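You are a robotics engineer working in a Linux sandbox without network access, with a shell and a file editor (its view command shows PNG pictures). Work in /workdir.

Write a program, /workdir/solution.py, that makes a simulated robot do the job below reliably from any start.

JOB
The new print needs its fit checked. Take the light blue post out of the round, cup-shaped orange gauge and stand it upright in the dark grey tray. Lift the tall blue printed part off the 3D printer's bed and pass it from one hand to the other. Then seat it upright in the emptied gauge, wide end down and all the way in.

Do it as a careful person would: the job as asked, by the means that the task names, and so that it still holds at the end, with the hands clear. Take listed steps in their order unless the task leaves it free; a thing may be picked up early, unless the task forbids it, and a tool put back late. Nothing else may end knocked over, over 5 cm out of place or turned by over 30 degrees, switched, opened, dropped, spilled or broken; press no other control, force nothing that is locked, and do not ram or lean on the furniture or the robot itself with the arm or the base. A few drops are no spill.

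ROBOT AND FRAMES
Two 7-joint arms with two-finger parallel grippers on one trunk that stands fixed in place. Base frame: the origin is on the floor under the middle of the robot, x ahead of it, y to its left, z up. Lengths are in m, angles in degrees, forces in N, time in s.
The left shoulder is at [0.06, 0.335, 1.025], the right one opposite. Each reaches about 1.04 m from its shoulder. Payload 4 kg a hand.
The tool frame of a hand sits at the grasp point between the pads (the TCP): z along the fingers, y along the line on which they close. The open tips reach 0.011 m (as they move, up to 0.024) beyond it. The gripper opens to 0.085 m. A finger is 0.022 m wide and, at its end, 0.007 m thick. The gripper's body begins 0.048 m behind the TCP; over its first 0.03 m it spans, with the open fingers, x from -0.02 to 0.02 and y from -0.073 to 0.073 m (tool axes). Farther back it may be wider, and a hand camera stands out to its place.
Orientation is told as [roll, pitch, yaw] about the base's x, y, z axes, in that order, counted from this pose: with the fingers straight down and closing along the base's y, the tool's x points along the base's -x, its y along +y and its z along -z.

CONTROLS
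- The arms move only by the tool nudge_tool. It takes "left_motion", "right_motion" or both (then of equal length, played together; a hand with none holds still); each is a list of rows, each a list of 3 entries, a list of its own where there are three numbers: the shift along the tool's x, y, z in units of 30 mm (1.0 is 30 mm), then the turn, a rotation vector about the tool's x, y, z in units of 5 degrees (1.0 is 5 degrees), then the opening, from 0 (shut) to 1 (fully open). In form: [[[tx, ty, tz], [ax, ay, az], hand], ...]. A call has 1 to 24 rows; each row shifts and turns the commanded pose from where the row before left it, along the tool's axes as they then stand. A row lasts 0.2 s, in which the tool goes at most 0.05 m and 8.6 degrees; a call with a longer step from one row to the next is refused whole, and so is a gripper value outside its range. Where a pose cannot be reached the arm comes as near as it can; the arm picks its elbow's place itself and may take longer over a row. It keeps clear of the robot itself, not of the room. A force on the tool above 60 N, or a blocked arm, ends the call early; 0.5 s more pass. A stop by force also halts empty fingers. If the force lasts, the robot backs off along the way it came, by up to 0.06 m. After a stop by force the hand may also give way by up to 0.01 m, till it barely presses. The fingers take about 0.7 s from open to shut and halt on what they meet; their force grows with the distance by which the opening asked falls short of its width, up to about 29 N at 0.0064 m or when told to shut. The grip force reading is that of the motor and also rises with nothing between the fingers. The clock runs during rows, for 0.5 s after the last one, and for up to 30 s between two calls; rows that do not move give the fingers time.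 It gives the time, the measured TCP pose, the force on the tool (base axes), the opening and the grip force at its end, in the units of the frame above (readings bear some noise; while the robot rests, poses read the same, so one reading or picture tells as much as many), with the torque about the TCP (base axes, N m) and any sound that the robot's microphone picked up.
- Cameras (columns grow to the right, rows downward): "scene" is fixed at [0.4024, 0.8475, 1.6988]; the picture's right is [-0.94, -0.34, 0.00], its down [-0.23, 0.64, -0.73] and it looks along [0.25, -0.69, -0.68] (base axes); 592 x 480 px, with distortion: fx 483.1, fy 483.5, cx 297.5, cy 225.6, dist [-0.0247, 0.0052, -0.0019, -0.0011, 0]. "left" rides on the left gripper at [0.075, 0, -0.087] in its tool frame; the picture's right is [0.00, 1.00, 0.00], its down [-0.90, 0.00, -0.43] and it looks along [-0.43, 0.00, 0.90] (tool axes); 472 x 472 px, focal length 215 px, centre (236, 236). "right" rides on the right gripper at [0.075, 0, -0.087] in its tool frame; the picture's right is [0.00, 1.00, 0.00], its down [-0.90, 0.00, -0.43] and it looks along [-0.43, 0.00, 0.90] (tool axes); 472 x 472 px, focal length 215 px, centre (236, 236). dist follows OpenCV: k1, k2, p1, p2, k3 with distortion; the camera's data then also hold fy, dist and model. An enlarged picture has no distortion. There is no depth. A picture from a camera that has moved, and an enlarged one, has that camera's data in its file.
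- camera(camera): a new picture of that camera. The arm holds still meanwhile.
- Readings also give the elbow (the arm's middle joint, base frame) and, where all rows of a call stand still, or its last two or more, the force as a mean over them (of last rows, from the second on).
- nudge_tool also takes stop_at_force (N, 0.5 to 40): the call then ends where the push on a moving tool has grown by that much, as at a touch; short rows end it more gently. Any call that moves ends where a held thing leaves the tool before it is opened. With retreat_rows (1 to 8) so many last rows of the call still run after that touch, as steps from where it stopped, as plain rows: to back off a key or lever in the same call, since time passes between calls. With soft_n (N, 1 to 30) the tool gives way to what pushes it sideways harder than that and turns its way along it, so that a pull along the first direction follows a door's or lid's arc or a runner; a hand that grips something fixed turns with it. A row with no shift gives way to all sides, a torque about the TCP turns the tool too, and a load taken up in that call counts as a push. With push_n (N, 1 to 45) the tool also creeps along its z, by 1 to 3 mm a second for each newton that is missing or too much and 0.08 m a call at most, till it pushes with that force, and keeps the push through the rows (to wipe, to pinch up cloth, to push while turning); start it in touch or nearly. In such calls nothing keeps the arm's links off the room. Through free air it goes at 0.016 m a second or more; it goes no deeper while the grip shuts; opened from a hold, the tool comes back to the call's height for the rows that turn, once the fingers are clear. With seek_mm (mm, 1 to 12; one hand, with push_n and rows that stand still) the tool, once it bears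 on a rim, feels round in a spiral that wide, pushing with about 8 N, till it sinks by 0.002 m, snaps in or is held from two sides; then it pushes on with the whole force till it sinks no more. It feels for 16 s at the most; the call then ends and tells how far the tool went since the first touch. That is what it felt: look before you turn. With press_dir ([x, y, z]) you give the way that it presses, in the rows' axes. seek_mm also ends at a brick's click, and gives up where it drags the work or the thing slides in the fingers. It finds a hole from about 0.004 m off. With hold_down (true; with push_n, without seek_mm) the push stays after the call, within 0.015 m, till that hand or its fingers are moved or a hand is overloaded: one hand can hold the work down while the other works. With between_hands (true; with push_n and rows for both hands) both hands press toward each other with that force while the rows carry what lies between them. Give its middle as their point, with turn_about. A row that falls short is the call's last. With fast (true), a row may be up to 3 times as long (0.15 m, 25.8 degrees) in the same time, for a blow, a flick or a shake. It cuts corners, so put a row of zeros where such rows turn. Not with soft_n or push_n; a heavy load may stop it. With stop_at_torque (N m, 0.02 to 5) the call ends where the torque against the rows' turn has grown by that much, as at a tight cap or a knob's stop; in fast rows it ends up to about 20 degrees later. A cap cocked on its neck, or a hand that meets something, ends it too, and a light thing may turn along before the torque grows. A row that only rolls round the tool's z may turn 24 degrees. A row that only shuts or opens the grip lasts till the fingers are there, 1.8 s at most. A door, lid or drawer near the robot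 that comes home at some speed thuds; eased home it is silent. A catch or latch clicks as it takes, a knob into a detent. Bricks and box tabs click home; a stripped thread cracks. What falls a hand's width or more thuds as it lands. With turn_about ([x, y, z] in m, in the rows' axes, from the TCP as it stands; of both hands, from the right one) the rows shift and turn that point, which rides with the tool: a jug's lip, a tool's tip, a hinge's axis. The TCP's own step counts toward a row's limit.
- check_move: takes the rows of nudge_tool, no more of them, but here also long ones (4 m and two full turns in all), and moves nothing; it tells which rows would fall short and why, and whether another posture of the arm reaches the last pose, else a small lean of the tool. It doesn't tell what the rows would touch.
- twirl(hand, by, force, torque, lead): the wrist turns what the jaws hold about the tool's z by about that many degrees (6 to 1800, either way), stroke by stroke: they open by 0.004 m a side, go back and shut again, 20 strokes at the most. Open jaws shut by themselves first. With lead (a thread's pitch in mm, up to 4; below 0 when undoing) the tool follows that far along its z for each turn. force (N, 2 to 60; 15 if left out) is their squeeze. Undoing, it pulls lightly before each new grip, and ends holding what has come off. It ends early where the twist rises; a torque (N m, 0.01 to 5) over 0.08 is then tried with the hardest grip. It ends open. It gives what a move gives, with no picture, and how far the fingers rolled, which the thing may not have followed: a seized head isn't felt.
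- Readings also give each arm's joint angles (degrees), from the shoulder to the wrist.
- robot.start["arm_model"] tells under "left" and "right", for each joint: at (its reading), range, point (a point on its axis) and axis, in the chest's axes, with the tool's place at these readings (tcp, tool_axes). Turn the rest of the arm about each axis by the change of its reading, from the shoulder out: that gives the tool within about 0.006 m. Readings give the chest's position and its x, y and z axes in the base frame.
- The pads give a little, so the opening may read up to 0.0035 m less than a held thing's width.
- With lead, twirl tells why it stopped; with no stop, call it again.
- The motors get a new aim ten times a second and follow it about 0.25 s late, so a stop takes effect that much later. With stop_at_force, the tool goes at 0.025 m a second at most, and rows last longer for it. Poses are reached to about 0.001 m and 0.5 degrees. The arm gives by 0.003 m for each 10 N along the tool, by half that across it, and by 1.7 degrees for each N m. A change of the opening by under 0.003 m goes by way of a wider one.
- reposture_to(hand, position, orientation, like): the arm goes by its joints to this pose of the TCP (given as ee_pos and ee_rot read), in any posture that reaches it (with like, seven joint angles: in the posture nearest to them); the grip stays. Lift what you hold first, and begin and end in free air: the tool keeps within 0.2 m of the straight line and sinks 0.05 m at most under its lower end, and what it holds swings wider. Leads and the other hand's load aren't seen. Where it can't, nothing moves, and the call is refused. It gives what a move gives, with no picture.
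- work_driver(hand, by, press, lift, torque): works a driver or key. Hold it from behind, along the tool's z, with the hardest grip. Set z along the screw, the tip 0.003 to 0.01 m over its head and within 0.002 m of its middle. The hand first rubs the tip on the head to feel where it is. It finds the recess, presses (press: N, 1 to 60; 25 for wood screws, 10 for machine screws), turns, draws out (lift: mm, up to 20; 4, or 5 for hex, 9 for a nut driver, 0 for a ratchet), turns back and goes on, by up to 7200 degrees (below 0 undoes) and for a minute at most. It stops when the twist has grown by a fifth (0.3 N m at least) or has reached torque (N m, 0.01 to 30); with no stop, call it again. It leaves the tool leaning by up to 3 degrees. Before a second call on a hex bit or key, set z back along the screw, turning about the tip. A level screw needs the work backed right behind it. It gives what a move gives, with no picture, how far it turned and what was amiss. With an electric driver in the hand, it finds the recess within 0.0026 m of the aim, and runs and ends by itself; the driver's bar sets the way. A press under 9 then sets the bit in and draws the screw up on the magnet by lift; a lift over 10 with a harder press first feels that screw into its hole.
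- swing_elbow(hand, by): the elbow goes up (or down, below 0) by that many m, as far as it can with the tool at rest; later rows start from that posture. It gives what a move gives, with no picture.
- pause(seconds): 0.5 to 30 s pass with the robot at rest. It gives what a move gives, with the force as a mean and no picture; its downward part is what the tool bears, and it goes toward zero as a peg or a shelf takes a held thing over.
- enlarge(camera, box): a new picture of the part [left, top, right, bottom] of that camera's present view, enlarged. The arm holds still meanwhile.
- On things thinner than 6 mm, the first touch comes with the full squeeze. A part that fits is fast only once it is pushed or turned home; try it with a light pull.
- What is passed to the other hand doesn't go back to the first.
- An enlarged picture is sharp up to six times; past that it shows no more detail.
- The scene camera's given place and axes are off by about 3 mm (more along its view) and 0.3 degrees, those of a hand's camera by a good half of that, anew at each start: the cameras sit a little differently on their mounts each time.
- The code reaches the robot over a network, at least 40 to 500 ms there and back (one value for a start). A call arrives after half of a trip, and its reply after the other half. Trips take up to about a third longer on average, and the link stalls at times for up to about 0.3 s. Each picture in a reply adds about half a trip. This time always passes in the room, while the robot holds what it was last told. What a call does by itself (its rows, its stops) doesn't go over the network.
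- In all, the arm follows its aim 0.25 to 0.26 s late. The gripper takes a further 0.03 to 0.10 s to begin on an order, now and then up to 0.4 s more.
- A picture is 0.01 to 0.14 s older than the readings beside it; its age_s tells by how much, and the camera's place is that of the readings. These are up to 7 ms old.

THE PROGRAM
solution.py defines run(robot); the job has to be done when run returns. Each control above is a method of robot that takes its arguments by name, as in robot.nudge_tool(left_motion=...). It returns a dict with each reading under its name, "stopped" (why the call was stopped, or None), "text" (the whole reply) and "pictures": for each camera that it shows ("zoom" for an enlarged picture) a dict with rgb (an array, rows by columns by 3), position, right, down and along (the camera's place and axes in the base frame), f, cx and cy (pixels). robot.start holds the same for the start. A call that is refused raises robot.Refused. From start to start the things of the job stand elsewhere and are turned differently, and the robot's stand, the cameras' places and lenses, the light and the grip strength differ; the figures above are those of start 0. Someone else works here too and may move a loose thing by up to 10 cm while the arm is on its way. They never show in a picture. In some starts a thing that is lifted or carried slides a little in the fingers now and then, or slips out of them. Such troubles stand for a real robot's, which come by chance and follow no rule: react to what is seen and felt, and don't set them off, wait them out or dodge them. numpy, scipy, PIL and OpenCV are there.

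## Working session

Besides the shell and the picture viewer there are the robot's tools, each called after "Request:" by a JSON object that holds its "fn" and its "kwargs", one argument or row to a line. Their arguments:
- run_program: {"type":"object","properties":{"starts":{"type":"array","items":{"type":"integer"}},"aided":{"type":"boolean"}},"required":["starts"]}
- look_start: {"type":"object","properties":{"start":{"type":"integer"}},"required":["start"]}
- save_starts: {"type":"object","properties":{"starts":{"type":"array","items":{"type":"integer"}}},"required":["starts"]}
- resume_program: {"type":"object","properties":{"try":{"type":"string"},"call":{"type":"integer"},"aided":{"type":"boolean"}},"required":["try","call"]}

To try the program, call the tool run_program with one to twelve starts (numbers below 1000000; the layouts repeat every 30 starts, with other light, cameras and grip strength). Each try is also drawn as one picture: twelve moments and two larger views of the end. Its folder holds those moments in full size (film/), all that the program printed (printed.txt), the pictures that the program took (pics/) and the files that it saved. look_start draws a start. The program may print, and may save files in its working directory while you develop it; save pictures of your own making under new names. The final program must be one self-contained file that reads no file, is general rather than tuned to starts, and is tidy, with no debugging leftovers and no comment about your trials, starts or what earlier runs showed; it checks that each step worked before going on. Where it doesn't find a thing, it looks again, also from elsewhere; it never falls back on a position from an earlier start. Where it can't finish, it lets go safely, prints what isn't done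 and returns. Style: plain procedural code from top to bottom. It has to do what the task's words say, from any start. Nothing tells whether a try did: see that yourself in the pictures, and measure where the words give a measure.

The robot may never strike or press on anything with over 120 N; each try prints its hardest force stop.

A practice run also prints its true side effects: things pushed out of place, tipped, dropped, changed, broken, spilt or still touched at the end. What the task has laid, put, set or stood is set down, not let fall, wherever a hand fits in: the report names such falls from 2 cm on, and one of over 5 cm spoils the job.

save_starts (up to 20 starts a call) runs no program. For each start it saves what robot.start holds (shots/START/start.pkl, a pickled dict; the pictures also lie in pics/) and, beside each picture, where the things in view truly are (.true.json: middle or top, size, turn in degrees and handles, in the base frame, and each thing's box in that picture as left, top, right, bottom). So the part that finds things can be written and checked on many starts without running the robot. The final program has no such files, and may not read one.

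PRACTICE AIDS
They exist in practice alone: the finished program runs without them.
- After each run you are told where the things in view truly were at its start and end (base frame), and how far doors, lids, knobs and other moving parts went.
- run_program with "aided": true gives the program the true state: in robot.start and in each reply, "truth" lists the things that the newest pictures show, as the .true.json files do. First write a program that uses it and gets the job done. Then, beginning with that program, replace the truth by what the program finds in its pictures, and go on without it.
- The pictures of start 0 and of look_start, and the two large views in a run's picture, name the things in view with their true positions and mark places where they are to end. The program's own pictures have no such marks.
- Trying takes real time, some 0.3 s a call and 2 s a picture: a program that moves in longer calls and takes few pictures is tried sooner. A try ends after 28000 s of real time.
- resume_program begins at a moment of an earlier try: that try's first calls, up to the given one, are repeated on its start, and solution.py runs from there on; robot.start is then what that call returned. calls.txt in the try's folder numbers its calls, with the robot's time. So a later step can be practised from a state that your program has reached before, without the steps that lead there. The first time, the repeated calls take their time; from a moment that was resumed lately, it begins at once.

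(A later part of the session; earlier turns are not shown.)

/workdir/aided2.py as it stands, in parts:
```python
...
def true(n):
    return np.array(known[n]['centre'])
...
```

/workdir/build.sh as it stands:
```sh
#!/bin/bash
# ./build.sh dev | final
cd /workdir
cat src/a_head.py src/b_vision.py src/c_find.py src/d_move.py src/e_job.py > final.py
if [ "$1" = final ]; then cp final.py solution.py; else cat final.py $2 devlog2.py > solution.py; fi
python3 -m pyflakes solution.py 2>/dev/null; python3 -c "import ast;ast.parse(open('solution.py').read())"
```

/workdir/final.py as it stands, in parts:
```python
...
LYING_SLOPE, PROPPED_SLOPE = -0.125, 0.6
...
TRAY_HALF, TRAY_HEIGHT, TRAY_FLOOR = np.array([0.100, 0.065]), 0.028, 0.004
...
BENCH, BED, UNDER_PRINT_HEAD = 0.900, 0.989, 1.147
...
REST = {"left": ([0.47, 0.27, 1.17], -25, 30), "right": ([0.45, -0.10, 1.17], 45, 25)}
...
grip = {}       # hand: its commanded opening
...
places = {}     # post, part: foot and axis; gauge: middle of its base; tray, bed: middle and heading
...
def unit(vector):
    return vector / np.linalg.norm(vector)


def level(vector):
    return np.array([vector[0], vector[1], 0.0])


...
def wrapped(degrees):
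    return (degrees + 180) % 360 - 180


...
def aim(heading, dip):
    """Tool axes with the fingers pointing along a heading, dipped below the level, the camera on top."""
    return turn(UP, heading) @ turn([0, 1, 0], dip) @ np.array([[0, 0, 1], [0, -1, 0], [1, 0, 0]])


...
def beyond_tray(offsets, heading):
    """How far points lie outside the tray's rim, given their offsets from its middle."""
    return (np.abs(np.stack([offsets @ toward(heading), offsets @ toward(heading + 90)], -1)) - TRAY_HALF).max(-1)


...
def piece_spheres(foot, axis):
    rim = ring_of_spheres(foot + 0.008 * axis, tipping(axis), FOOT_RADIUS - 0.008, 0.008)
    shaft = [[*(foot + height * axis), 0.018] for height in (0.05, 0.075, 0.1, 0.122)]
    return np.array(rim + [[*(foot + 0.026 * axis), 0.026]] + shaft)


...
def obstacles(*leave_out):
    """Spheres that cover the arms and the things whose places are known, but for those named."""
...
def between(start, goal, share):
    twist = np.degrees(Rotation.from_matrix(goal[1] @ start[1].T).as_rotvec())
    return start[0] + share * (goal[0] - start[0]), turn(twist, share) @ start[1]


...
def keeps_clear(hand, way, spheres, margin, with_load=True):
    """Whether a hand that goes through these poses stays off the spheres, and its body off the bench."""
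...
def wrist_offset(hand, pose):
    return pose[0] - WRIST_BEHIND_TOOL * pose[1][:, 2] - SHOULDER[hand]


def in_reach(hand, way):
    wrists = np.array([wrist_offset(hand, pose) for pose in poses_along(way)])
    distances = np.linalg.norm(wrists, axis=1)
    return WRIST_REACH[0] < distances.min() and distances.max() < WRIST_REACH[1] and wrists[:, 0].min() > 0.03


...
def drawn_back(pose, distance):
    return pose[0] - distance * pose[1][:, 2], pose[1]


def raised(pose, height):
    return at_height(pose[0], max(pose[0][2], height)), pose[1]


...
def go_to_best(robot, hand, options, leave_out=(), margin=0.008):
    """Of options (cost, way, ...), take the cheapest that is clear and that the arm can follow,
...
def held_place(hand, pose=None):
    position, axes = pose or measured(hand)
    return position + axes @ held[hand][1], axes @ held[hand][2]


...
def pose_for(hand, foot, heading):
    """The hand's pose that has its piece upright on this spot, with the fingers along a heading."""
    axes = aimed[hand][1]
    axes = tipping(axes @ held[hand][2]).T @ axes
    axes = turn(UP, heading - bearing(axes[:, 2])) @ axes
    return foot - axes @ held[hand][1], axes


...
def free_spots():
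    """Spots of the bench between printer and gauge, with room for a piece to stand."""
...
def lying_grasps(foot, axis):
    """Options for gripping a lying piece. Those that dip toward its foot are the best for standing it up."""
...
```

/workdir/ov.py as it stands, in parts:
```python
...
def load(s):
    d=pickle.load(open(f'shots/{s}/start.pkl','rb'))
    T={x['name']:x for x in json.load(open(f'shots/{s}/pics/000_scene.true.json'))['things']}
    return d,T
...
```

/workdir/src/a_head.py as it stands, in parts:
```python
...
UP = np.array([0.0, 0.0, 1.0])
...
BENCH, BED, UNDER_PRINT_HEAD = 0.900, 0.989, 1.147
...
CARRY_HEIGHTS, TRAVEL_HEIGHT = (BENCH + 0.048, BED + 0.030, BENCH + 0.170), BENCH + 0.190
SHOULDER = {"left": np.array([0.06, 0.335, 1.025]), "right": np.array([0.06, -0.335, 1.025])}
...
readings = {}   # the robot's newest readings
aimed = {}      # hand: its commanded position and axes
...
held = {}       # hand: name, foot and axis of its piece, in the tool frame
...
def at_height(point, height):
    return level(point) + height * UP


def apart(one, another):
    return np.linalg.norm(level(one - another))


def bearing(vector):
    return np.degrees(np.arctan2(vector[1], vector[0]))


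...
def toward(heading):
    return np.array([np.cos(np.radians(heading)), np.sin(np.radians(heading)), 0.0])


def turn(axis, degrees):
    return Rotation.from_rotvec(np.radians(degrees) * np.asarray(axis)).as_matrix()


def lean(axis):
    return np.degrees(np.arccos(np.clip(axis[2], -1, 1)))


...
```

View /workdir/runs/031_start1029/film.png

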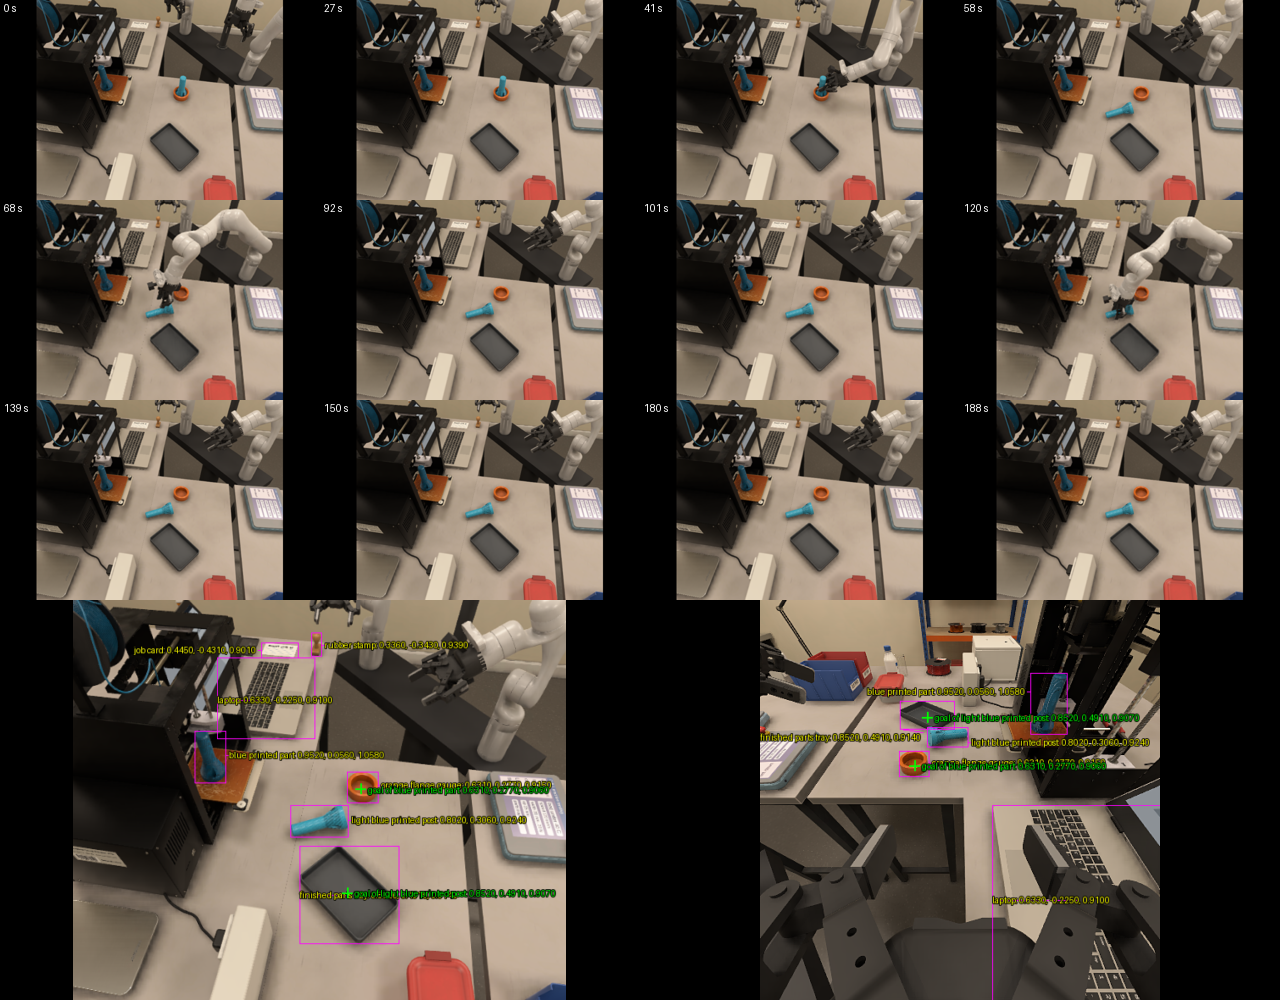

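```bash
cd /workdir && cut -c1-170 runs/031_start1029/calls.txt | sed -n 1,110p; ls runs/031_start1029 runs/031_start1029/pics | head -150 | tr '\n' ' '
```

```text
1 12.0 s reposture_to
2 25.8 s reposture_to
3 25.9 s camera
4 26.2 s camera
5 26.4 s camera
6 26.8 s camera
7 27.0 s camera
8 27.3 s camera
9 27.5 s camera
10 27.8 s camera
11 28.0 s camera
12 28.8 s camera
13 29.1 s camera
14 29.3 s camera
15 29.8 s camera
16 30.0 s camera
17 30.3 s camera
18 33.1 s nudge_tool
19 33.3 s check_move
20 35.1 s nudge_tool
21 35.3 s camera
22 37.0 s nudge_tool
23 37.2 s camera
24 39.0 s nudge_tool
25 39.2 s camera
26 40.9 s nudge_tool
27 41.1 s camera
28 41.4 s camera
29 41.6 s camera
30 42.1 s check_move
31 43.5 s nudge_tool
32 43.7 s camera
33 44.9 s nudge_tool
34 45.0 s camera
35 46.6 s nudge_tool
36 46.8 s camera
37 48.4 s nudge_tool
38 48.6 s camera
39 49.6 s nudge_tool
40 49.7 s camera
41 51.4 s nudge_tool
42 52.2 s nudge_tool
43 54.1 s nudge_tool
44 55.7 s nudge_tool
45 55.9 s check_move
46 58.2 s nudge_tool
47 58.3 s camera
48 58.6 s camera
49 58.8 s camera
50 59.4 s camera
51 59.6 s camera
52 59.9 s camera
53 61.8 s camera
54 62.1 s camera
55 62.3 s camera
56 62.6 s camera
57 62.8 s camera
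58 63.1 s camera
59 64.9 s nudge_tool
60 65.1 s check_move
61 68.1 s nudge_tool
62 68.2 s camera
63 68.5 s camera
64 68.7 s camera
65 71.9 s nudge_tool
66 73.7 s nudge_tool
67 73.9 s camera
68 75.5 s nudge_tool
69 77.3 s nudge_tool
70 81.2 s nudge_tool
71 82.5 s nudge_tool
72 84.3 s nudge_tool
73 84.5 s check_move
74 84.6 s check_move
75 84.8 s check_move
76 89.6 s reposture_to
77 89.7 s camera
78 90.0 s camera
79 90.2 s camera
80 92.3 s camera
81 92.5 s camera
82 92.8 s camera
83 93.0 s camera
84 93.3 s camera
85 93.5 s camera
86 94.9 s nudge_tool
87 96.4 s nudge_tool
88 98.3 s nudge_tool
89 100.1 s reposture_to
90 100.2 s camera
91 100.5 s camera
92 100.7 s camera
93 101.2 s camera
94 101.5 s camera
95 101.7 s camera
96 103.7 s camera
97 103.9 s camera
98 104.2 s camera
99 104.4 s camera
100 104.7 s camera
101 104.9 s camera
102 106.7 s nudge_tool
103 106.9 s check_move
104 110.5 s nudge_tool
105 110.6 s camera
106 110.9 s camera
107 111.1 s camera
108 113.2 s check_move
109 114.2 s nudge_tool
110 114.3 s camera
runs/031_start1029: calls.txt film film.png pics printed.txt solution.py  runs/031_start1029/pics: 000_left.json 000_left.png 000_right.json 000_right.png 000_scene.json 000_scene.png 005_scene.json 005_scene.png 006_right.json 006_right.png 007_left.json 007_left.png 008_scene.json 008_scene.png 009_right.json 009_right.png 010_left.json 010_left.png 011_scene.json 011_scene.png 012_right.json 012_right.png 013_left.json 013_left.png 014_scene.json 014_scene.png 015_right.json 015_right.png 016_left.json 016_left.png 017_scene.json 017_scene.png 018_right.json 018_right.png 019_left.json 019_left.png 024_left.json 024_left.png 026_left.json 026_left.png 028_left.json 028_left.png 031_scene.json 031_scene.png 032_left.json 032_left.png 033_right.json 033_right.png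 036_left.json 036_left.png 038_left.json 038_left.png 041_left.json 041_left.png 043_left.json 043_left.png 045_left.json 045_left.png 054_scene.json 054_scene.png 055_right.json 055_right.png 056_left.json 056_left.png 057_scene.json 057_scene.png 058_right.json 058_right.png 059_left.json 059_left.png 060_scene.json 060_scene.png 061_right.json 061_right.png 062_left.json 062_left.png 063_scene.json 063_scene.png 064_right.json 064_right.png 065_left.json 065_left.png 070_scene.json 070_scene.png 071_right.json 071_right.png 072_left.json 072_left.png 076_left.json 076_left.png 088_scene.json 088_scene.png 089_right.json 089_right.png 090_left.json 090_left.png 091_scene.json 091_scene.png 092_right.json 092_right.png 093_left.json 093_left.png 094_scene.json 094_scene.png 095_right.json 095_right.png 096_left.json 096_left.png 102_scene.json 102_scene.png 103_right.json 103_right.png 104_left.json 104_left.png 105_scene.json 105_scene.png 106_right.json 106_right.png 107_left.json 107_left.png 108_scene.json 108_scene.png 109_right.json 109_right.png 110_left.json 110_left.png 111_scene.json 111_scene.png 112_right.json 112_right.png 113_left.json 113_left.png 118_scene.json 118_scene.png 119_right.json 119_right.png 120_left.json 120_left.png 123_scene.json 123_scene.png 124_right.json 
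```

```bash
cd /workdir && cp solution.py final_v2.py && cat devlog2.py | head -80; cat x_lay.py; cat x_slip.py; cat edit.py
```

```text
# ---------------- development wrapper ----------------
import pickle as _pk, builtins as _bi, traceback as _tb, sys as _sys, copy as _cp
_run=run
class _Spy:
    def __init__(s,r): s.r=r; s.start=r.start; s.Refused=r.Refused; s.log=[('start',{},r.start,[],{})]
    def __getattr__(s,n):
        f=getattr(s.r,n)
        def g(**k):
            st=[];fr=_sys._getframe(1)
            while fr and fr.f_code.co_name!='run': st.append(fr.f_code.co_name); fr=fr.f_back
            state=_cp.deepcopy(dict(places=places,held=held,aimed=aimed,grip=grip))
            x=f(**k); s.log.append((n,k,x,[a for a in st[::-1] if a[0]!='<'],state)); return x
        return g
def run(robot):
    spy=_Spy(robot); said=[]
    def pr(*a,**k):
        m=' '.join(map(str,a)); said.append(f'[{len(spy.log)-1}] {m}'); spy.log[-1][2].setdefault('said',[]).append(m)
    globals()['print']=pr; globals()['_spy']=spy
    try: _run(spy)
    except BaseException:
        said.append(_tb.format_exc()[-900:])
    finally:
        _pk.dump(spy.log,open('spy.pkl','wb')); open('out.txt','w').write('\n'.join(said)+'\n')
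        _bi.print('\n'.join(said)[-1000:])

HANDS=['left']*5+['right']*2
_T={}
def truth(n):
    for e in _spy.log[-40:]: _T.update({t['name'].split()[-1]:t for t in e[2].get('truth',[])})
    return _T[n]
def run(robot):
    readings.update(robot.start);rng=np.random.default_rng(int(1e4*abs(robot.start['left_ee_pos'][0]+7*robot.start['right_ee_pos'][1]))+SEED)
    for hand in SHOULDER: aimed[hand], grip[hand] = measured(hand), 1.0
    clear_hands(robot);survey(robot);post_into_tray(robot)
    take(robot, "left", "part", 0.100, places["bed"][1] + 195, 10)
    bed,front=places['bed'];start=held_place('left')[0]
    carry(robot, "left", start + (0.175 - (start - bed) @ toward(front)) * toward(front), front + 180)
    hand='left'
    for nxt in HANDS:
        for _ in range(300):
            spot=at_height(bed+rng.uniform(.17,.25)*toward(front)+rng.uniform(-.04,.04)*toward(front+90),BENCH+.045)
            hd=bearing(aimed[hand][1][:,2]);d=rng.uniform(0,360)
            A=turn(toward(d+90),52)@pose_for(hand,spot,hd)[1];pose=(spot-A@held[hand][1],A)
            way=[raised(aimed[hand],BENCH+.2),raised(pose,BENCH+.2),pose]
            if keeps_clear(hand,way[1:],obstacles(hand),.015) and in_reach(hand,way) and can_follow(robot,hand,way+[drawn_back(pose,.1)]): break
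        else: print('no drop');return
        try: move(robot,hand,way,.1)
        except Trouble as t: print('drop',t)
        held.pop(hand,0);set_fingers(robot,hand,1.0);move(robot,hand,[drawn_back(aimed[hand],.1)]);places['part']=at_height(spot,BENCH),UP
        clear_hands(robot);hand=nxt;look(robot,'scene');t=truth('part');c=np.array(t['centre'])-bed;n0=len(_spy.log);said=[]
        for k in range(4):
            try:
                if hand=='left': take(robot, "left", "part", 0.100, places["bed"][1] + 195, 10)
                else: take(robot, "right", "part", 0.070, bearing(places["part"][0] - SHOULDER["right"]), 15)
                break
            except (Trouble,robot.Refused) as e: said.append(str(e)[:60]);clear_hands(robot)
        print(n0,hand[0],f"out{c@toward(front):.2f} side{c@toward(front+90):.2f} tilt{t['tilt']}",'ok' if hand in held else 'FAIL',sorted(set(said)) or '',len(said) or '')
        if hand not in held: return
SEED=2

import sys as _s
_move=move;_fired={};_rng=[]
KEYS=[('left','post'),('left','part'),('right','part')]
def _risky(key,foot):
    g=apart(foot,places['gauge'])
    if key==('left','post'):
        b=beyond_tray(foot-places['tray'][0],places['tray'][1])
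        return (.02<g<.06 or abs(b)<.02)*.17
    if key==('left','part'):
        d=(foot-places['bed'][0])@toward(places['bed'][1])
        return (d>.08 and foot[2]>BENCH+.08)*.07
    return (.02<g<.055)*.25
def move(robot,hand,way,speed=.18,**limit):
    if not _rng: _rng.append(np.random.default_rng(int(1e4*abs(robot.start['left_ee_pos'][0]+7*robot.start['right_ee_pos'][1]))))
    if hand in held and _s._getframe(1).f_code.co_name=='shift':
        key=(hand,held[hand][0])
        if key in KEYS and key not in _fired:
            for share in np.linspace(0,1,8)[1:]:
                pose=between(aimed[hand],way[-1],share)
                if _rng[0].random()<_risky(key,held_place(hand,pose)[0]):
                    _fired[key]=1;_move(robot,hand,[pose],speed)
                    z=[0,0,0]
                    readings.update(robot.nudge_tool(**{hand+'_motion':[[z,z,.42]]*2}))
                    readings.update(robot.nudge_tool(**{hand+'_motion':[[z,z,0]]*2}))
                    break
    return _move(robot,hand,way,speed,**limit)
def sub(p, pairs):
    s=open(p).read()
    for a,b in pairs:
        assert s.count(a)==1,(p,a,s.count(a))
        s=s.replace(a,b)
    open(p,'w').write(s)
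```

```bash
cd /workdir && cat > x_erect.py <<'E'

_erect=erect
def erect(robot, hand):
    from collections import Counter
    start, spheres, options = aimed[hand], obstacles(hand), []
    spots = sorted(free_spots(), key=lambda spot: apart(spot, start[0]))[:48:8]
    c=Counter()
    for spot, height, aside in product(spots, (BENCH + 0.14, BENCH + 0.19), range(-75, 76, 15)):
        heading = bearing(spot - SHOULDER[hand]) + aside
        position, axes = pose_for(hand, at_height(spot, CARRY_HEIGHTS[0]), heading)
        end = position, turn(toward(heading + 90), max(87 - lean(axes[:, 2]), 0)) @ axes
        way = [raised(between(start, end, 0.4), height), raised(end, height), end]
        landing = way[-1][0] - (held_place(hand, way[-1])[0][2] - BENCH) * UP, way[-1][1]
        leaving = [landing, drawn_back(landing, 0.10)]
        c[(in_reach(hand,[start]),in_reach(hand, [start] + way + leaving), keeps_clear(hand, leaving, spheres, 0.008, with_load=False), keeps_clear(hand, [start] + way, spheres, 0.004))]+=1
    r=_erect(robot,hand)
    print('erect',r,dict(c),'pos',start[0].round(3),'z',start[1][:,2].round(2),'x',start[1][:,0].round(2),'held',held[hand][1].round(3),held[hand][2].round(2),'j',readings[hand+'_joint angles'],'wr',round(np.linalg.norm(wrist_offset(hand,start)),3))
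    return r
E
./build.sh dev x_erect.py
```

```text
(no output)
```

Request:
{"fn": "resume_program", "kwargs": {
  "try": "031_start1029",
  "call": 46,
  "aided": true
}}

```text
start 1029: the program ran to its end; ended at 234 s after 186 calls; force stops 0; side effects: spare post tipped; picture: runs/032_start1029/film.png
truly, at the start (base frame, m): light blue printed post middle [0.631, 0.277, 0.975], turned 45.0 degrees; finished parts tray middle [0.852, 0.491, 0.914], turned -85.0 degrees; blue printed part middle [0.952, 0.056, 1.058], turned 45.0 degrees; orange flange gauge middle [0.631, 0.277, 0.915], turned 45.0 degrees; laptop middle [0.633, -0.225, 0.91], turned 45.0 degrees; near touch panel middle [0.329, 0.615, 0.919], turned 49.0 degrees; rubber stamp middle [0.336, -0.343, 0.939], turned 45.0 degrees
truly, at the end (base frame, m): light blue printed post middle [0.802, 0.31, 0.924], turned 72.0 degrees; finished parts tray middle [0.852, 0.491, 0.914], turned -85.0 degrees; blue printed part middle [0.952, 0.056, 1.058], turned 45.0 degrees; orange flange gauge middle [0.631, 0.277, 0.915], turned 45.0 degrees; laptop middle [0.633, -0.225, 0.91], turned 45.0 degrees; rubber stamp middle [0.336, -0.343, 0.939], turned 45.0 degrees; job card middle [0.445, -0.431, 0.901], turned 135.0 degrees
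truly, parts that move: print bed slides from 0 (shut) to 170 (open) mm: 0 at the start, 0 to 0 on the way, 0 at the end; left airtight box clip turns from 0 (shut) to 95 (open) degrees: 0 at the start, 0 to 0 on the way, 0 at the end; bed cable chain slides from 0 (shut) to 85 (open) mm: 0 at the start, 0 to 0 on the way, 0 at the end; gantry cable chain slides from 0 (shut) to 85 (open) mm: 0 at the start, 0 to 0 on the way, 0 at the end; print head slides from 0 (shut) to 110 (open) mm: 0 at the start, 0 to 0 on the way, 0 at the end
he post in the tray: the left hand cannot reach the fallen post
[123] erect False {(np.True_, np.False_, False, True): 14, (np.True_, np.True_, False, True): 116, (np.True_, np.False_, False, False): 2} pos [0.802 0.308 0.984] z [ 0.28 -0.12 -0.95] x [ 0.88 -0.36  0.3 ] held [-0.079 -0.    -0.029] [0.91 0.   0.42] j [7.0, 54.7, 30.0, 36.0, 146.4, -78.0, -146.8] wr 0.702
[140] Trying to stand the post in the tray: the left hand cannot reach the fallen post
[166] erect False {(np.True_, np.False_, False, True): 14, (np.True_, np.True_, False, True): 116, (np.True_, np.False_, False, False): 2} pos [0.802 0.309 0.985] z [ 0.27 -0.11 -0.96] x [ 0.89 -0.36  0.29] held [-0.081 -0.    -0.028] [0.91 0.   0.42] j [6.5, 55.5, 29.9, 33.6, 146.8, -79.7, -147.8] wr 0.706
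[183] Trying to stand the post in the tray: the left hand cannot reach the fallen post
[186] Not done: stand the post in the tray; pass the part from hand to hand; seat the part in the gauge; make sure that both pieces are in place
```

```bash
cd /workdir && python3 - <<'E'
from PIL import Image
import glob
d='runs/031_start1029/pics/'
names=['028_left','036_left','038_left','041_left','043_left','045_left']
W=Image.new('RGB',(400*3,400*2))
import json
for i,n in enumerate(names):
    W.paste(Image.open(d+n+'.png').resize((400,400)),(400*(i%3),400*(i//3)))
    print(n,json.load(open(d+n+'.json'))['position'])
W.save('dbg_1029.png')
E
ls runs/031_start1029/film
```

```text
028_left [0.6091, 0.2927, 1.0901]
036_left [0.6091, 0.2931, 1.1323]
038_left [0.6085, 0.2928, 1.1566]
041_left [0.6404, 0.3219, 1.1561]
043_left [0.6722, 0.3509, 1.1559]
045_left [0.6717, 0.3507, 1.162]
00_0s.png
01_27s.png
02_41s.png
03_58s.png
04_68s.png
05_92s.png
06_101s.png
07_120s.png
08_139s.png
09_150s.png
10_180s.png
11_188s.png
```

View /workdir/dbg_1029.png

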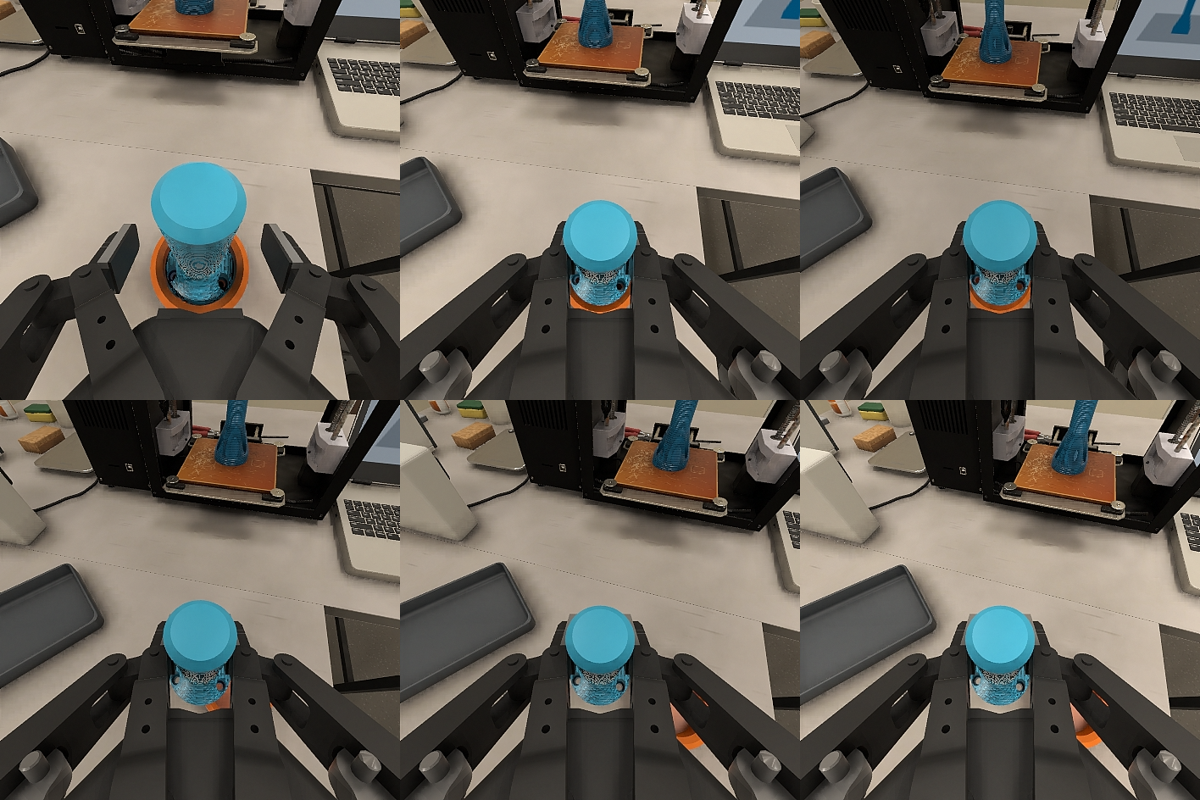

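```bash
cd /workdir && for d in runs/0*; do f=$d/printed.txt; [ -f $f ] && grep -H -E "slipped|slid to|fallen" $f | head -2; done | cut -c1-150 | sed 's#runs/##; s#/printed.txt##' ; ls runs | cut -c1-3 | uniq -c | tr '\n' ';'
```

```text
011_start15:[71] Trouble: the part has slid to the tips of the left fingers
011_start15:[116] Trouble: the part slipped out of the left hand
011_start18:[98] Trouble: the part has slid to the tips of the left fingers
011_start18:[99] While clearing the hands: the part slipped out of the left hand
015_start47:[79] Trying to pass the part from hand to hand: the part has slid to the tips of the left fingers
016_start36:[88] Trying to pass the part from hand to hand: the part slipped out of the left hand
016_start46:[92] Trying to pass the part from hand to hand: the part slipped out of the left hand
016_start50:[88] Trying to pass the part from hand to hand: the part slipped out of the left hand
016_start51:[88] Trying to pass the part from hand to hand: the part slipped out of the left hand
017_start33:[226] 202 l out0.17 side-0.08 tilt97 FAIL ['the left hand cannot reach the fallen part'] 4
017_start36:[196] 172 l out0.21 side-0.11 tilt97 FAIL ['the left hand cannot reach the fallen part'] 4
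017_start50:[116] 85 l out0.18 side0.12 tilt97 FAIL ['the left hand cannot reach the fallen part'] 4
017_start51:[109] 85 l out0.32 side0.08 tilt97 FAIL ['the left hand cannot reach the fallen part'] 4
018_start33:[547] 269 l out0.14 side-0.04 tilt97 FAIL ['the left arm did not get through: out of reach', 'the part has fallen over an
018_start36:[772] 171 l out0.20 side-0.10 tilt97 FAIL ['the part has fallen over and could not be stood up'] 4
018_start50:[595] 276 l out0.17 side0.01 tilt97 FAIL ['the part has fallen over and could not be stood up'] 4
018_start51:[697] 240 l out0.17 side-0.05 tilt97 FAIL ['the part has fallen over and could not be stood up'] 4
019_start50:[235] 211 l out0.15 side0.02 tilt56 FAIL ['the left hand cannot reach the fallen part'] 4
020_start35:[142] 91 l out0.16 side-0.13 tilt97 FAIL ['the left hand cannot reach the fallen part'] 4
020_start41:[421] 370 r out0.16 side-0.10 tilt97 FAIL ['the right hand cannot reach the fallen part'] 4
020_start46:[83] drop the part slipped out of the left hand
020_start46:[195] 136 l out0.18 side-0.14 tilt97 FAIL ['the left hand cannot reach the fallen part'] 4
020_start49:[256] 213 l out0.25 side0.08 tilt97 ok ['the part slipped out of the left hand'] 1
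020_start49:[306] drop the part slipped out of the left hand
020_start50:[359] 308 l out0.11 side-0.08 tilt97 FAIL ['the left hand cannot reach the fallen part'] 4
021_start32:[98] Trying to pass the part from hand to hand: the part slipped out of the left hand
021_start43:[105] Trying to pass the part from hand to hand: the part has slid to the tips of the left fingers
024_start117:Trying to pass the part from hand to hand: the part slipped out of the left hand
029_start309:[91] Trying to pass the part from hand to hand: the part slipped out of the left hand
029_start811:[96] Trying to pass the part from hand to hand: the part slipped out of the left hand
029_start811:[146] While clearing the hands: the part has slid to the tips of the left fingers
030_start481:[97] Trying to pass the part from hand to hand: the part has slid to the tips of the left fingers
031_start1027:Trying to pass the part from hand to hand: the part slipped out of the left hand
031_start1028:Trying to pass the part from hand to hand: the part has slid to the tips of the left fingers
031_start1029:Trying to stand the post in the tray: the post slipped out of the left hand
031_start1029:Trying to stand the post in the tray: the left hand cannot reach the fallen post
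032_start1029:he post in the tray: the left hand cannot reach the fallen post
032_start1029:[140] Trying to stand the post in the tray: the left hand cannot reach the fallen post
      1 003;      1 004;      6 005;      1 006;      1 007;     12 008;      1 009;      4 010;      8 011;      1 012;      1 013;      1 014;     12 015;      6 016;      4 017;      4 018;      4 019;      5 020;      5 021;      1 022;     12 024;     12 025;     10 029;      4 030;     12 031;      1 032;
```

```bash
cd /workdir && cat t10.py | head -50; cat summ.py; ls shots | tr '\n' ' '
```

```text
import os
os.environ['OMP_NUM_THREADS']=os.environ['OPENBLAS_NUM_THREADS']='1'
exec(open('t8.py').read().split('def one')[0])
import glob,json
def one(s):
    d,T=load(s);places.clear();readings.update(d)
    for f in glob.glob(f'shots/{s}/pics/*.true.json'): T.update({x['name']:x for x in json.load(open(f))['things']})
    for hand in SHOULDER: aimed[hand],grip[hand]=measured(hand),1.0
    vs=look(R(d),'scene','left','right');notes=[]
    def e(x,n,label,lim):
        if x is None: notes.append(label+' none')
        elif n in T and apart(x,np.array(T[n]['centre']))>lim: notes.append(f"{label} off {1000*apart(x,np.array(T[n]['centre'])):.0f}")
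    g=places['gauge']=find_gauge(vs,SHOULDER["left"] + 0.65 * toward(-10),.5);e(g,'orange flange gauge','gauge',.012)
    if g is not None:
        b=find_bed(vs);e(b and b[0],'blue printed part','bed',.025)
        places['bed']=b or (at_height(np.array(T['blue printed part']['centre']),BED),135)
        t=find_tray(vs,g,.5);e(t and t[0],'finished parts tray','tray',.018)
        places["post"], places["part"] = (g + GAUGE_FLOOR * UP, UP), (places['bed'][0], UP)
        for n,N in(('post','light blue printed post'),('part','blue printed part')):
            p=find_piece(vs,n,places[n][0],.3);e(p and p[0],N,n,.018)
            if p and lean(p[1])>1: notes.append(f'{n} lean {lean(p[1]):.0f}')
    c=vs[0]['position']
    return s,c.round(2).tolist(),notes
if __name__=='__main__':
    from multiprocessing import Pool
    S=[int(x) for x in os.listdir('shots') if int(x)>=300]
    for s,c,n in Pool(2).imap(one,sorted(S)):
        if c[0]<.35 or [x for x in n if x!='bed none']: print(s,s%30,c,n)
import pickle,sys,numpy as np
from scipy.spatial.transform import Rotation as Rot
N={'light blue printed post':'post','blue printed part':'part','finished parts tray':'tray','orange flange gauge':'gauge'}
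for f in sys.argv[1:]:
    log=pickle.load(open(f+'/spy.pkl','rb'));now={};T={};prev={};prel={};ev=[];T0=None;F=0;qm=999;ins=0;pics=0
    for i,(n,k,r,st,state) in enumerate(log):
        now.update(r);T.update({N[t['name']]:t for t in r.get('truth',[]) if t['name'] in N});T0=T0 or dict(T)
        pics+=n=='camera'
        if n=='nudge_tool':
            F=max(F,*[np.linalg.norm(r[h+'_contact_force']) for h in('left','right')])
            qm=min(qm,*[(np.array([175,126,175,145,175,117,175])-np.abs(r[h+'_joint angles'])).min() for h in('left','right')])
            if 'heard' in r['text']: ev.append(f'{i} thud')
        if n=='camera' and st[-4:-1]==['insert','check_hold','fit_in_hand']: ins+=1
        for t in r.get('truth',[]):
            if t['name'] not in N: continue
            m=N[t['name']];c=np.array(t['centre']);hs=[h for h in('left','right') if m in('post','part') and .015<now[h+'_opening']<.07 and np.linalg.norm(c-now[h+'_ee_pos'])<.09]
            if hs:
                h=hs[0];R=Rot.from_euler('xyz',now[h+'_ee_rot'],degrees=True).as_matrix();rel=R.T@(c-now[h+'_ee_pos'])
                if (m,h) in prel and np.linalg.norm(rel-prel[m,h])>.004: ev.append(f"{i} {m} slid {1000*np.linalg.norm(rel-prel[m,h]):.0f} {h[0]} tilt{t['tilt']}")
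                prel[m,h]=rel
            else:
                prel={k:v for k,v in prel.items() if k[0]!=m}
                if m in prev and np.linalg.norm(c-prev[m])>.012: ev.append(f"{i} {'>'.join(st[:3])} {m} {prev[m]}->{c} tilt{t['tilt']}")
            prev[m]=c
        ev+=[f'{i} "{s[:110]}"' for s in r.get('said',[]) if 'The post stands' not in s]
    out=f"{f[5:]} t={now['t']:.0f} pics={pics} F={F:.0f} qmargin={qm:.0f} ins={ins}"
    if T:
        c={m:np.array(t['centre']) for m,t in T.items()};y=np.radians(T['tray']['yaw']);d=(c['post']-c['tray'])[:2]@np.array([[np.cos(y),-np.sin(y)],[np.sin(y),np.cos(y)]])
        ok=abs(c['post'][2]-.973)<.002 and T['post']['tilt']<2 and (abs(d)<[.065,.03]).all() and abs(c['part'][2]-.975)<.002 and np.linalg.norm((c['part']-c['gauge'])[:2])<.003
        out+=f" post{np.round(1000*d).astype(int)} gauge moved {1000*np.linalg.norm(c['gauge']-T0['gauge']['centre']):.0f} "+('OK' if ok else 'FAIL')
    print(out)
    for e in ev: print('     ',e)
0 1 10 11 12 13 14 15 16 17 18 19 2 20 21 22 23 24 25 26 27 28 29 3 30 301 302 303 304 305 306 307 308 309 31 310 311 312 313 314 315 316 317 318 319 32 320 321 322 323 324 325 326 327 328 329 33 330 331 332 333 334 335 336 337 338 339 34 340 341 342 35 36 361 37 38 39 391 4 421 451 481 5 511 541 571 6 60 601 61 62 63 631 64 65 66 661 67 68 69 691 7 70 71 72 721 73 74 75 751 76 77 78 781 79 8 811 841 871 9 
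```

```bash
cd /workdir && cat t8.py | head -30; python3 - <<'E'
import pickle
log=pickle.load(open('/workdir/runs/032_start1029/spy.pkl','rb'))
now={}
for i,(n,k,r,st,state) in enumerate(log[:12]):
    now.update(r)
print({k:v for k,v in now.items() if 'elbow' in k or 'joint' in k or 'ee_' in k})
print(state['places'])
E
nproc
```

```text
import time,sys
from ov import load
exec(open('src/a_head.py').read()+open('src/b_vision.py').read()+open('src/c_find.py').read().replace('    middle = points[np.un','    globals()["BEST"]=best.max()\n    middle = points[np.un')+open('src/d_move.py').read())
class R:
    def __init__(s,d): s.d=d
    def camera(s,camera): return s.d
def one(s):
    d,T=load(s);t0=time.time();places.clear();readings.update(d)
    for hand in SHOULDER: aimed[hand],grip[hand]=measured(hand),1.0
    vs=look(R(d),'scene','left','right')
    def e(x,n): return None if x is None else np.round(1000*(x-T[n]['centre'])[:2]).astype(int) if n in T else '?'
    ahead = SHOULDER["left"] + 0.65 * toward(-10)
    g=places['gauge']=find_gauge(vs,ahead,.5)
    if g is None: return f'{s} NO GAUGE'
    b=find_bed(vs)
    places['bed']=b or (at_height(np.array(T['blue printed part']['centre']),BED),135)
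    t=find_tray(vs,g,.5)
    places["post"], places["part"] = (g + GAUGE_FLOOR * UP, UP), (places['bed'][0], UP)
    p=find_piece(vs,'post',g,.3)
    q=find_piece(vs,'part',places['bed'][0],.3)
    return ' '.join(map(str,(s,'g',e(g,'orange flange gauge'),'post',p and (e(p[0],'light blue printed post'),round(lean(p[1]))),'part',q and (e(q[0],'blue printed part'),round(lean(q[1]))),'tray',np.round(BEST,2),t and e(t[0],'finished parts tray'),'bed',b and (e(b[0],'blue printed part'),round(b[1]))))).replace('array','')
if __name__=='__main__':
    from multiprocessing import Pool
    for l in Pool(4).imap(one,range(int(sys.argv[1]),int(sys.argv[2]))): print(l)
{'left_ee_pos': [0.4704, 0.2704, 1.1695], 'left_ee_rot': [0.2, 60.1, 155.4], 'left_joint angles': [-2.0, -17.5, 10.8, 126.3, 118.9, -34.5, -100.2], 'left_elbow': [-0.0662, 0.3308, 1.4275], 'right_ee_pos': [0.4502, -0.0999, 1.1701], 'right_ee_rot': [-0.1, 64.8, -135.2], 'right_joint angles': [7.7, -12.3, -1.2, 127.5, 97.6, -32.7, -82.1], 'right_elbow': [-0.0291, -0.3442, 1.4346], "left joints allow a turn about the tool's z of": [330.0, -80.0]}
{'gauge': array([0.63274406, 0.27573585, 0.9       ]), 'bed': (array([0.94197494, 0.06163727, 0.989     ]), np.float64(135.28733444213867)), 'tray': (array([0.85274406, 0.49073585, 0.9       ]), 95), 'post': (array([0.63274406, 0.27573585, 0.906     ]), array([0., 0., 1.])), 'part': (array([0.94197494, 0.06163727, 0.989     ]), array([0., 0., 1.]))}
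2
```

```bash
cd /workdir && cat > cov.py <<'E'
import os,sys,time,glob,json
os.environ['OMP_NUM_THREADS']=os.environ['OPENBLAS_NUM_THREADS']='1'
from collections import Counter
from ov import load
exec(open(os.environ.get('SRC','final.py')).read())
can_follow=lambda *a: True
def move(robot,hand,way,*a,**k): aimed[hand]=way[-1]
measured=lambda hand: aimed[hand]
def setup(s):
    d,T=load(s)
    for f in glob.glob(f'shots/{s}/pics/*.true.json'): T.update({x['name']:x for x in json.load(open(f))['things']})
    c=lambda n: np.array(T[n]['centre'])
    places.clear();held.clear()
    places.update(gauge=at_height(c('orange flange gauge'),BENCH),bed=(at_height(c('blue printed part'),BED),135),tray=(at_height(c('finished parts tray'),BENCH),T['finished parts tray']['yaw']))
    places['part']=places['bed'][0],UP;places['post']=places['tray'][0]+TRAY_FLOOR*UP,UP
    readings.update(left_elbow=[-0.0662, 0.3308, 1.4275],right_elbow=[-0.0291, -0.3442, 1.4346])
    rest()
def rest():
    held.clear()
    for h in SHOULDER: aimed[h]=np.array(REST[h][0]),aim(*REST[h][1:]);grip[h]=.56
def sample(s,case,rng):
    g,(b,f),(t,th)=places['gauge'],places['bed'],places['tray']
    for _ in range(999):
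        if case=='post': p=g+rng.uniform(0.1,.9)*(t-g)
        elif case=='part': p=b+.13*toward(f);p=p+rng.uniform(0,1)*(g+.1*unit(level(b-g))-p)
        else: p=g+rng.uniform(0,.1)*unit(level(b-g))
        h=rng.uniform(0,360);axis=unit(toward(h)+LYING_SLOPE*UP)
        foot=at_height(p+rng.uniform(.03,.06)*toward(h)+rng.normal(0,.02,3),BENCH+.0312)
        name='post' if case=='post' else 'part'
        own=piece_spheres(foot,axis);sp=obstacles('left','right',name)
        if (cdist(own[:,:3],sp[:,:3])-own[:,3:]-sp[:,3]).min()>0 and beyond_tray(foot-t,th)>0 and ((own[:,:3]-b)@toward(f)).min()>.135: return name,foot,axis
def old(hand,name):
    tried=[]
    for k in range(4):
        rest();foot,axis=places[name]
        ch=go_to_best(None,hand,[o for o in lying_grasps(foot,axis) if o[2][2:] not in tried],[name],0)
        if ch is None: return 'nograsp' if k==0 else 'noerect'
        tried.append(ch[2][2:]);pos,ax=ch[1][1]
        held[hand]=name,ax.T@(foot-pos)*[1,0,1],unit(ax.T@axis*[1,0,1]);aimed[hand]=drawn_back(ch[1][1],.06)
        if erect(None,hand): return f'ok{min(k,1)}'+('L' if lean(held_place(hand)[1])>26 else '')
    return 'noerect'
def one(a):
    s,case,n=a;rng=np.random.default_rng(s);out=[]
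    for _ in range(n):
        setup(s);x=sample(s,case,rng)
        if x is None: continue
        name,foot,axis=x;places[name]=foot,axis;hand='right' if case=='right' else 'left';t0=time.time()
        r=TRY(hand,name);mid=foot+.07*axis
        out.append((s,r,mid.round(3),round(wrapped(bearing(axis)-bearing(mid-SHOULDER[hand]))),round(apart(mid,SHOULDER[hand]),2),round(time.time()-t0,1)))
    return out
TRY=old
if len(sys.argv)>3: exec(open(sys.argv[3]).read())
if __name__=='__main__':
    from multiprocessing import Pool
    import pickle
    for case in sys.argv[1].split(','):
        R=sum(Pool(2).map(one,[(s,case,int(sys.argv[2])) for s in range(30)]),[])
        print(case,dict(Counter(r[1] for r in R)),'max time',max(r[-1] for r in R))
        for lo in range(0,180,30): print('   rel',lo,dict(Counter(r[1] for r in R if lo<=abs(r[3])<lo+30+(lo==150))))
        pickle.dump(R,open(f'cov_{case}.pkl','wb'))
E
time python3 cov.py post,part,right 6
```

```text
post {'ok0': 147, 'noerect': 14, 'nograsp': 5, 'ok1': 14} max time 0.4
   rel 0 {'ok0': 17, 'noerect': 11, 'nograsp': 1, 'ok1': 7}
   rel 30 {'noerect': 2, 'ok0': 17, 'nograsp': 1, 'ok1': 7}
   rel 60 {'ok0': 23, 'noerect': 1, 'nograsp': 1}
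   rel 90 {'ok0': 19, 'nograsp': 1}
   rel 120 {'ok0': 24, 'nograsp': 1}
   rel 150 {'ok0': 47}
part {'ok0': 135, 'noerect': 19, 'nograsp': 26} max time 0.3
   rel 0 {'noerect': 9, 'nograsp': 2}
   rel 30 {'nograsp': 9, 'noerect': 8, 'ok0': 7}
   rel 60 {'nograsp': 14, 'ok0': 18, 'noerect': 2}
   rel 90 {'ok0': 38, 'nograsp': 1}
   rel 120 {'ok0': 38}
   rel 150 {'ok0': 34}
right {'ok0': 82, 'nograsp': 91, 'noerect': 6, 'ok1': 1} max time 1.2
   rel 0 {'nograsp': 29}
   rel 30 {'nograsp': 28, 'noerect': 4}
   rel 60 {'nograsp': 24, 'ok0': 3, 'noerect': 1}
   rel 90 {'ok0': 15, 'nograsp': 9}
   rel 120 {'ok0': 26, 'noerect': 1, 'ok1': 1, 'nograsp': 1}
   rel 150 {'ok0': 38}
real	0m29.607s
user	0m56.308s
sys	0m0.534s
```

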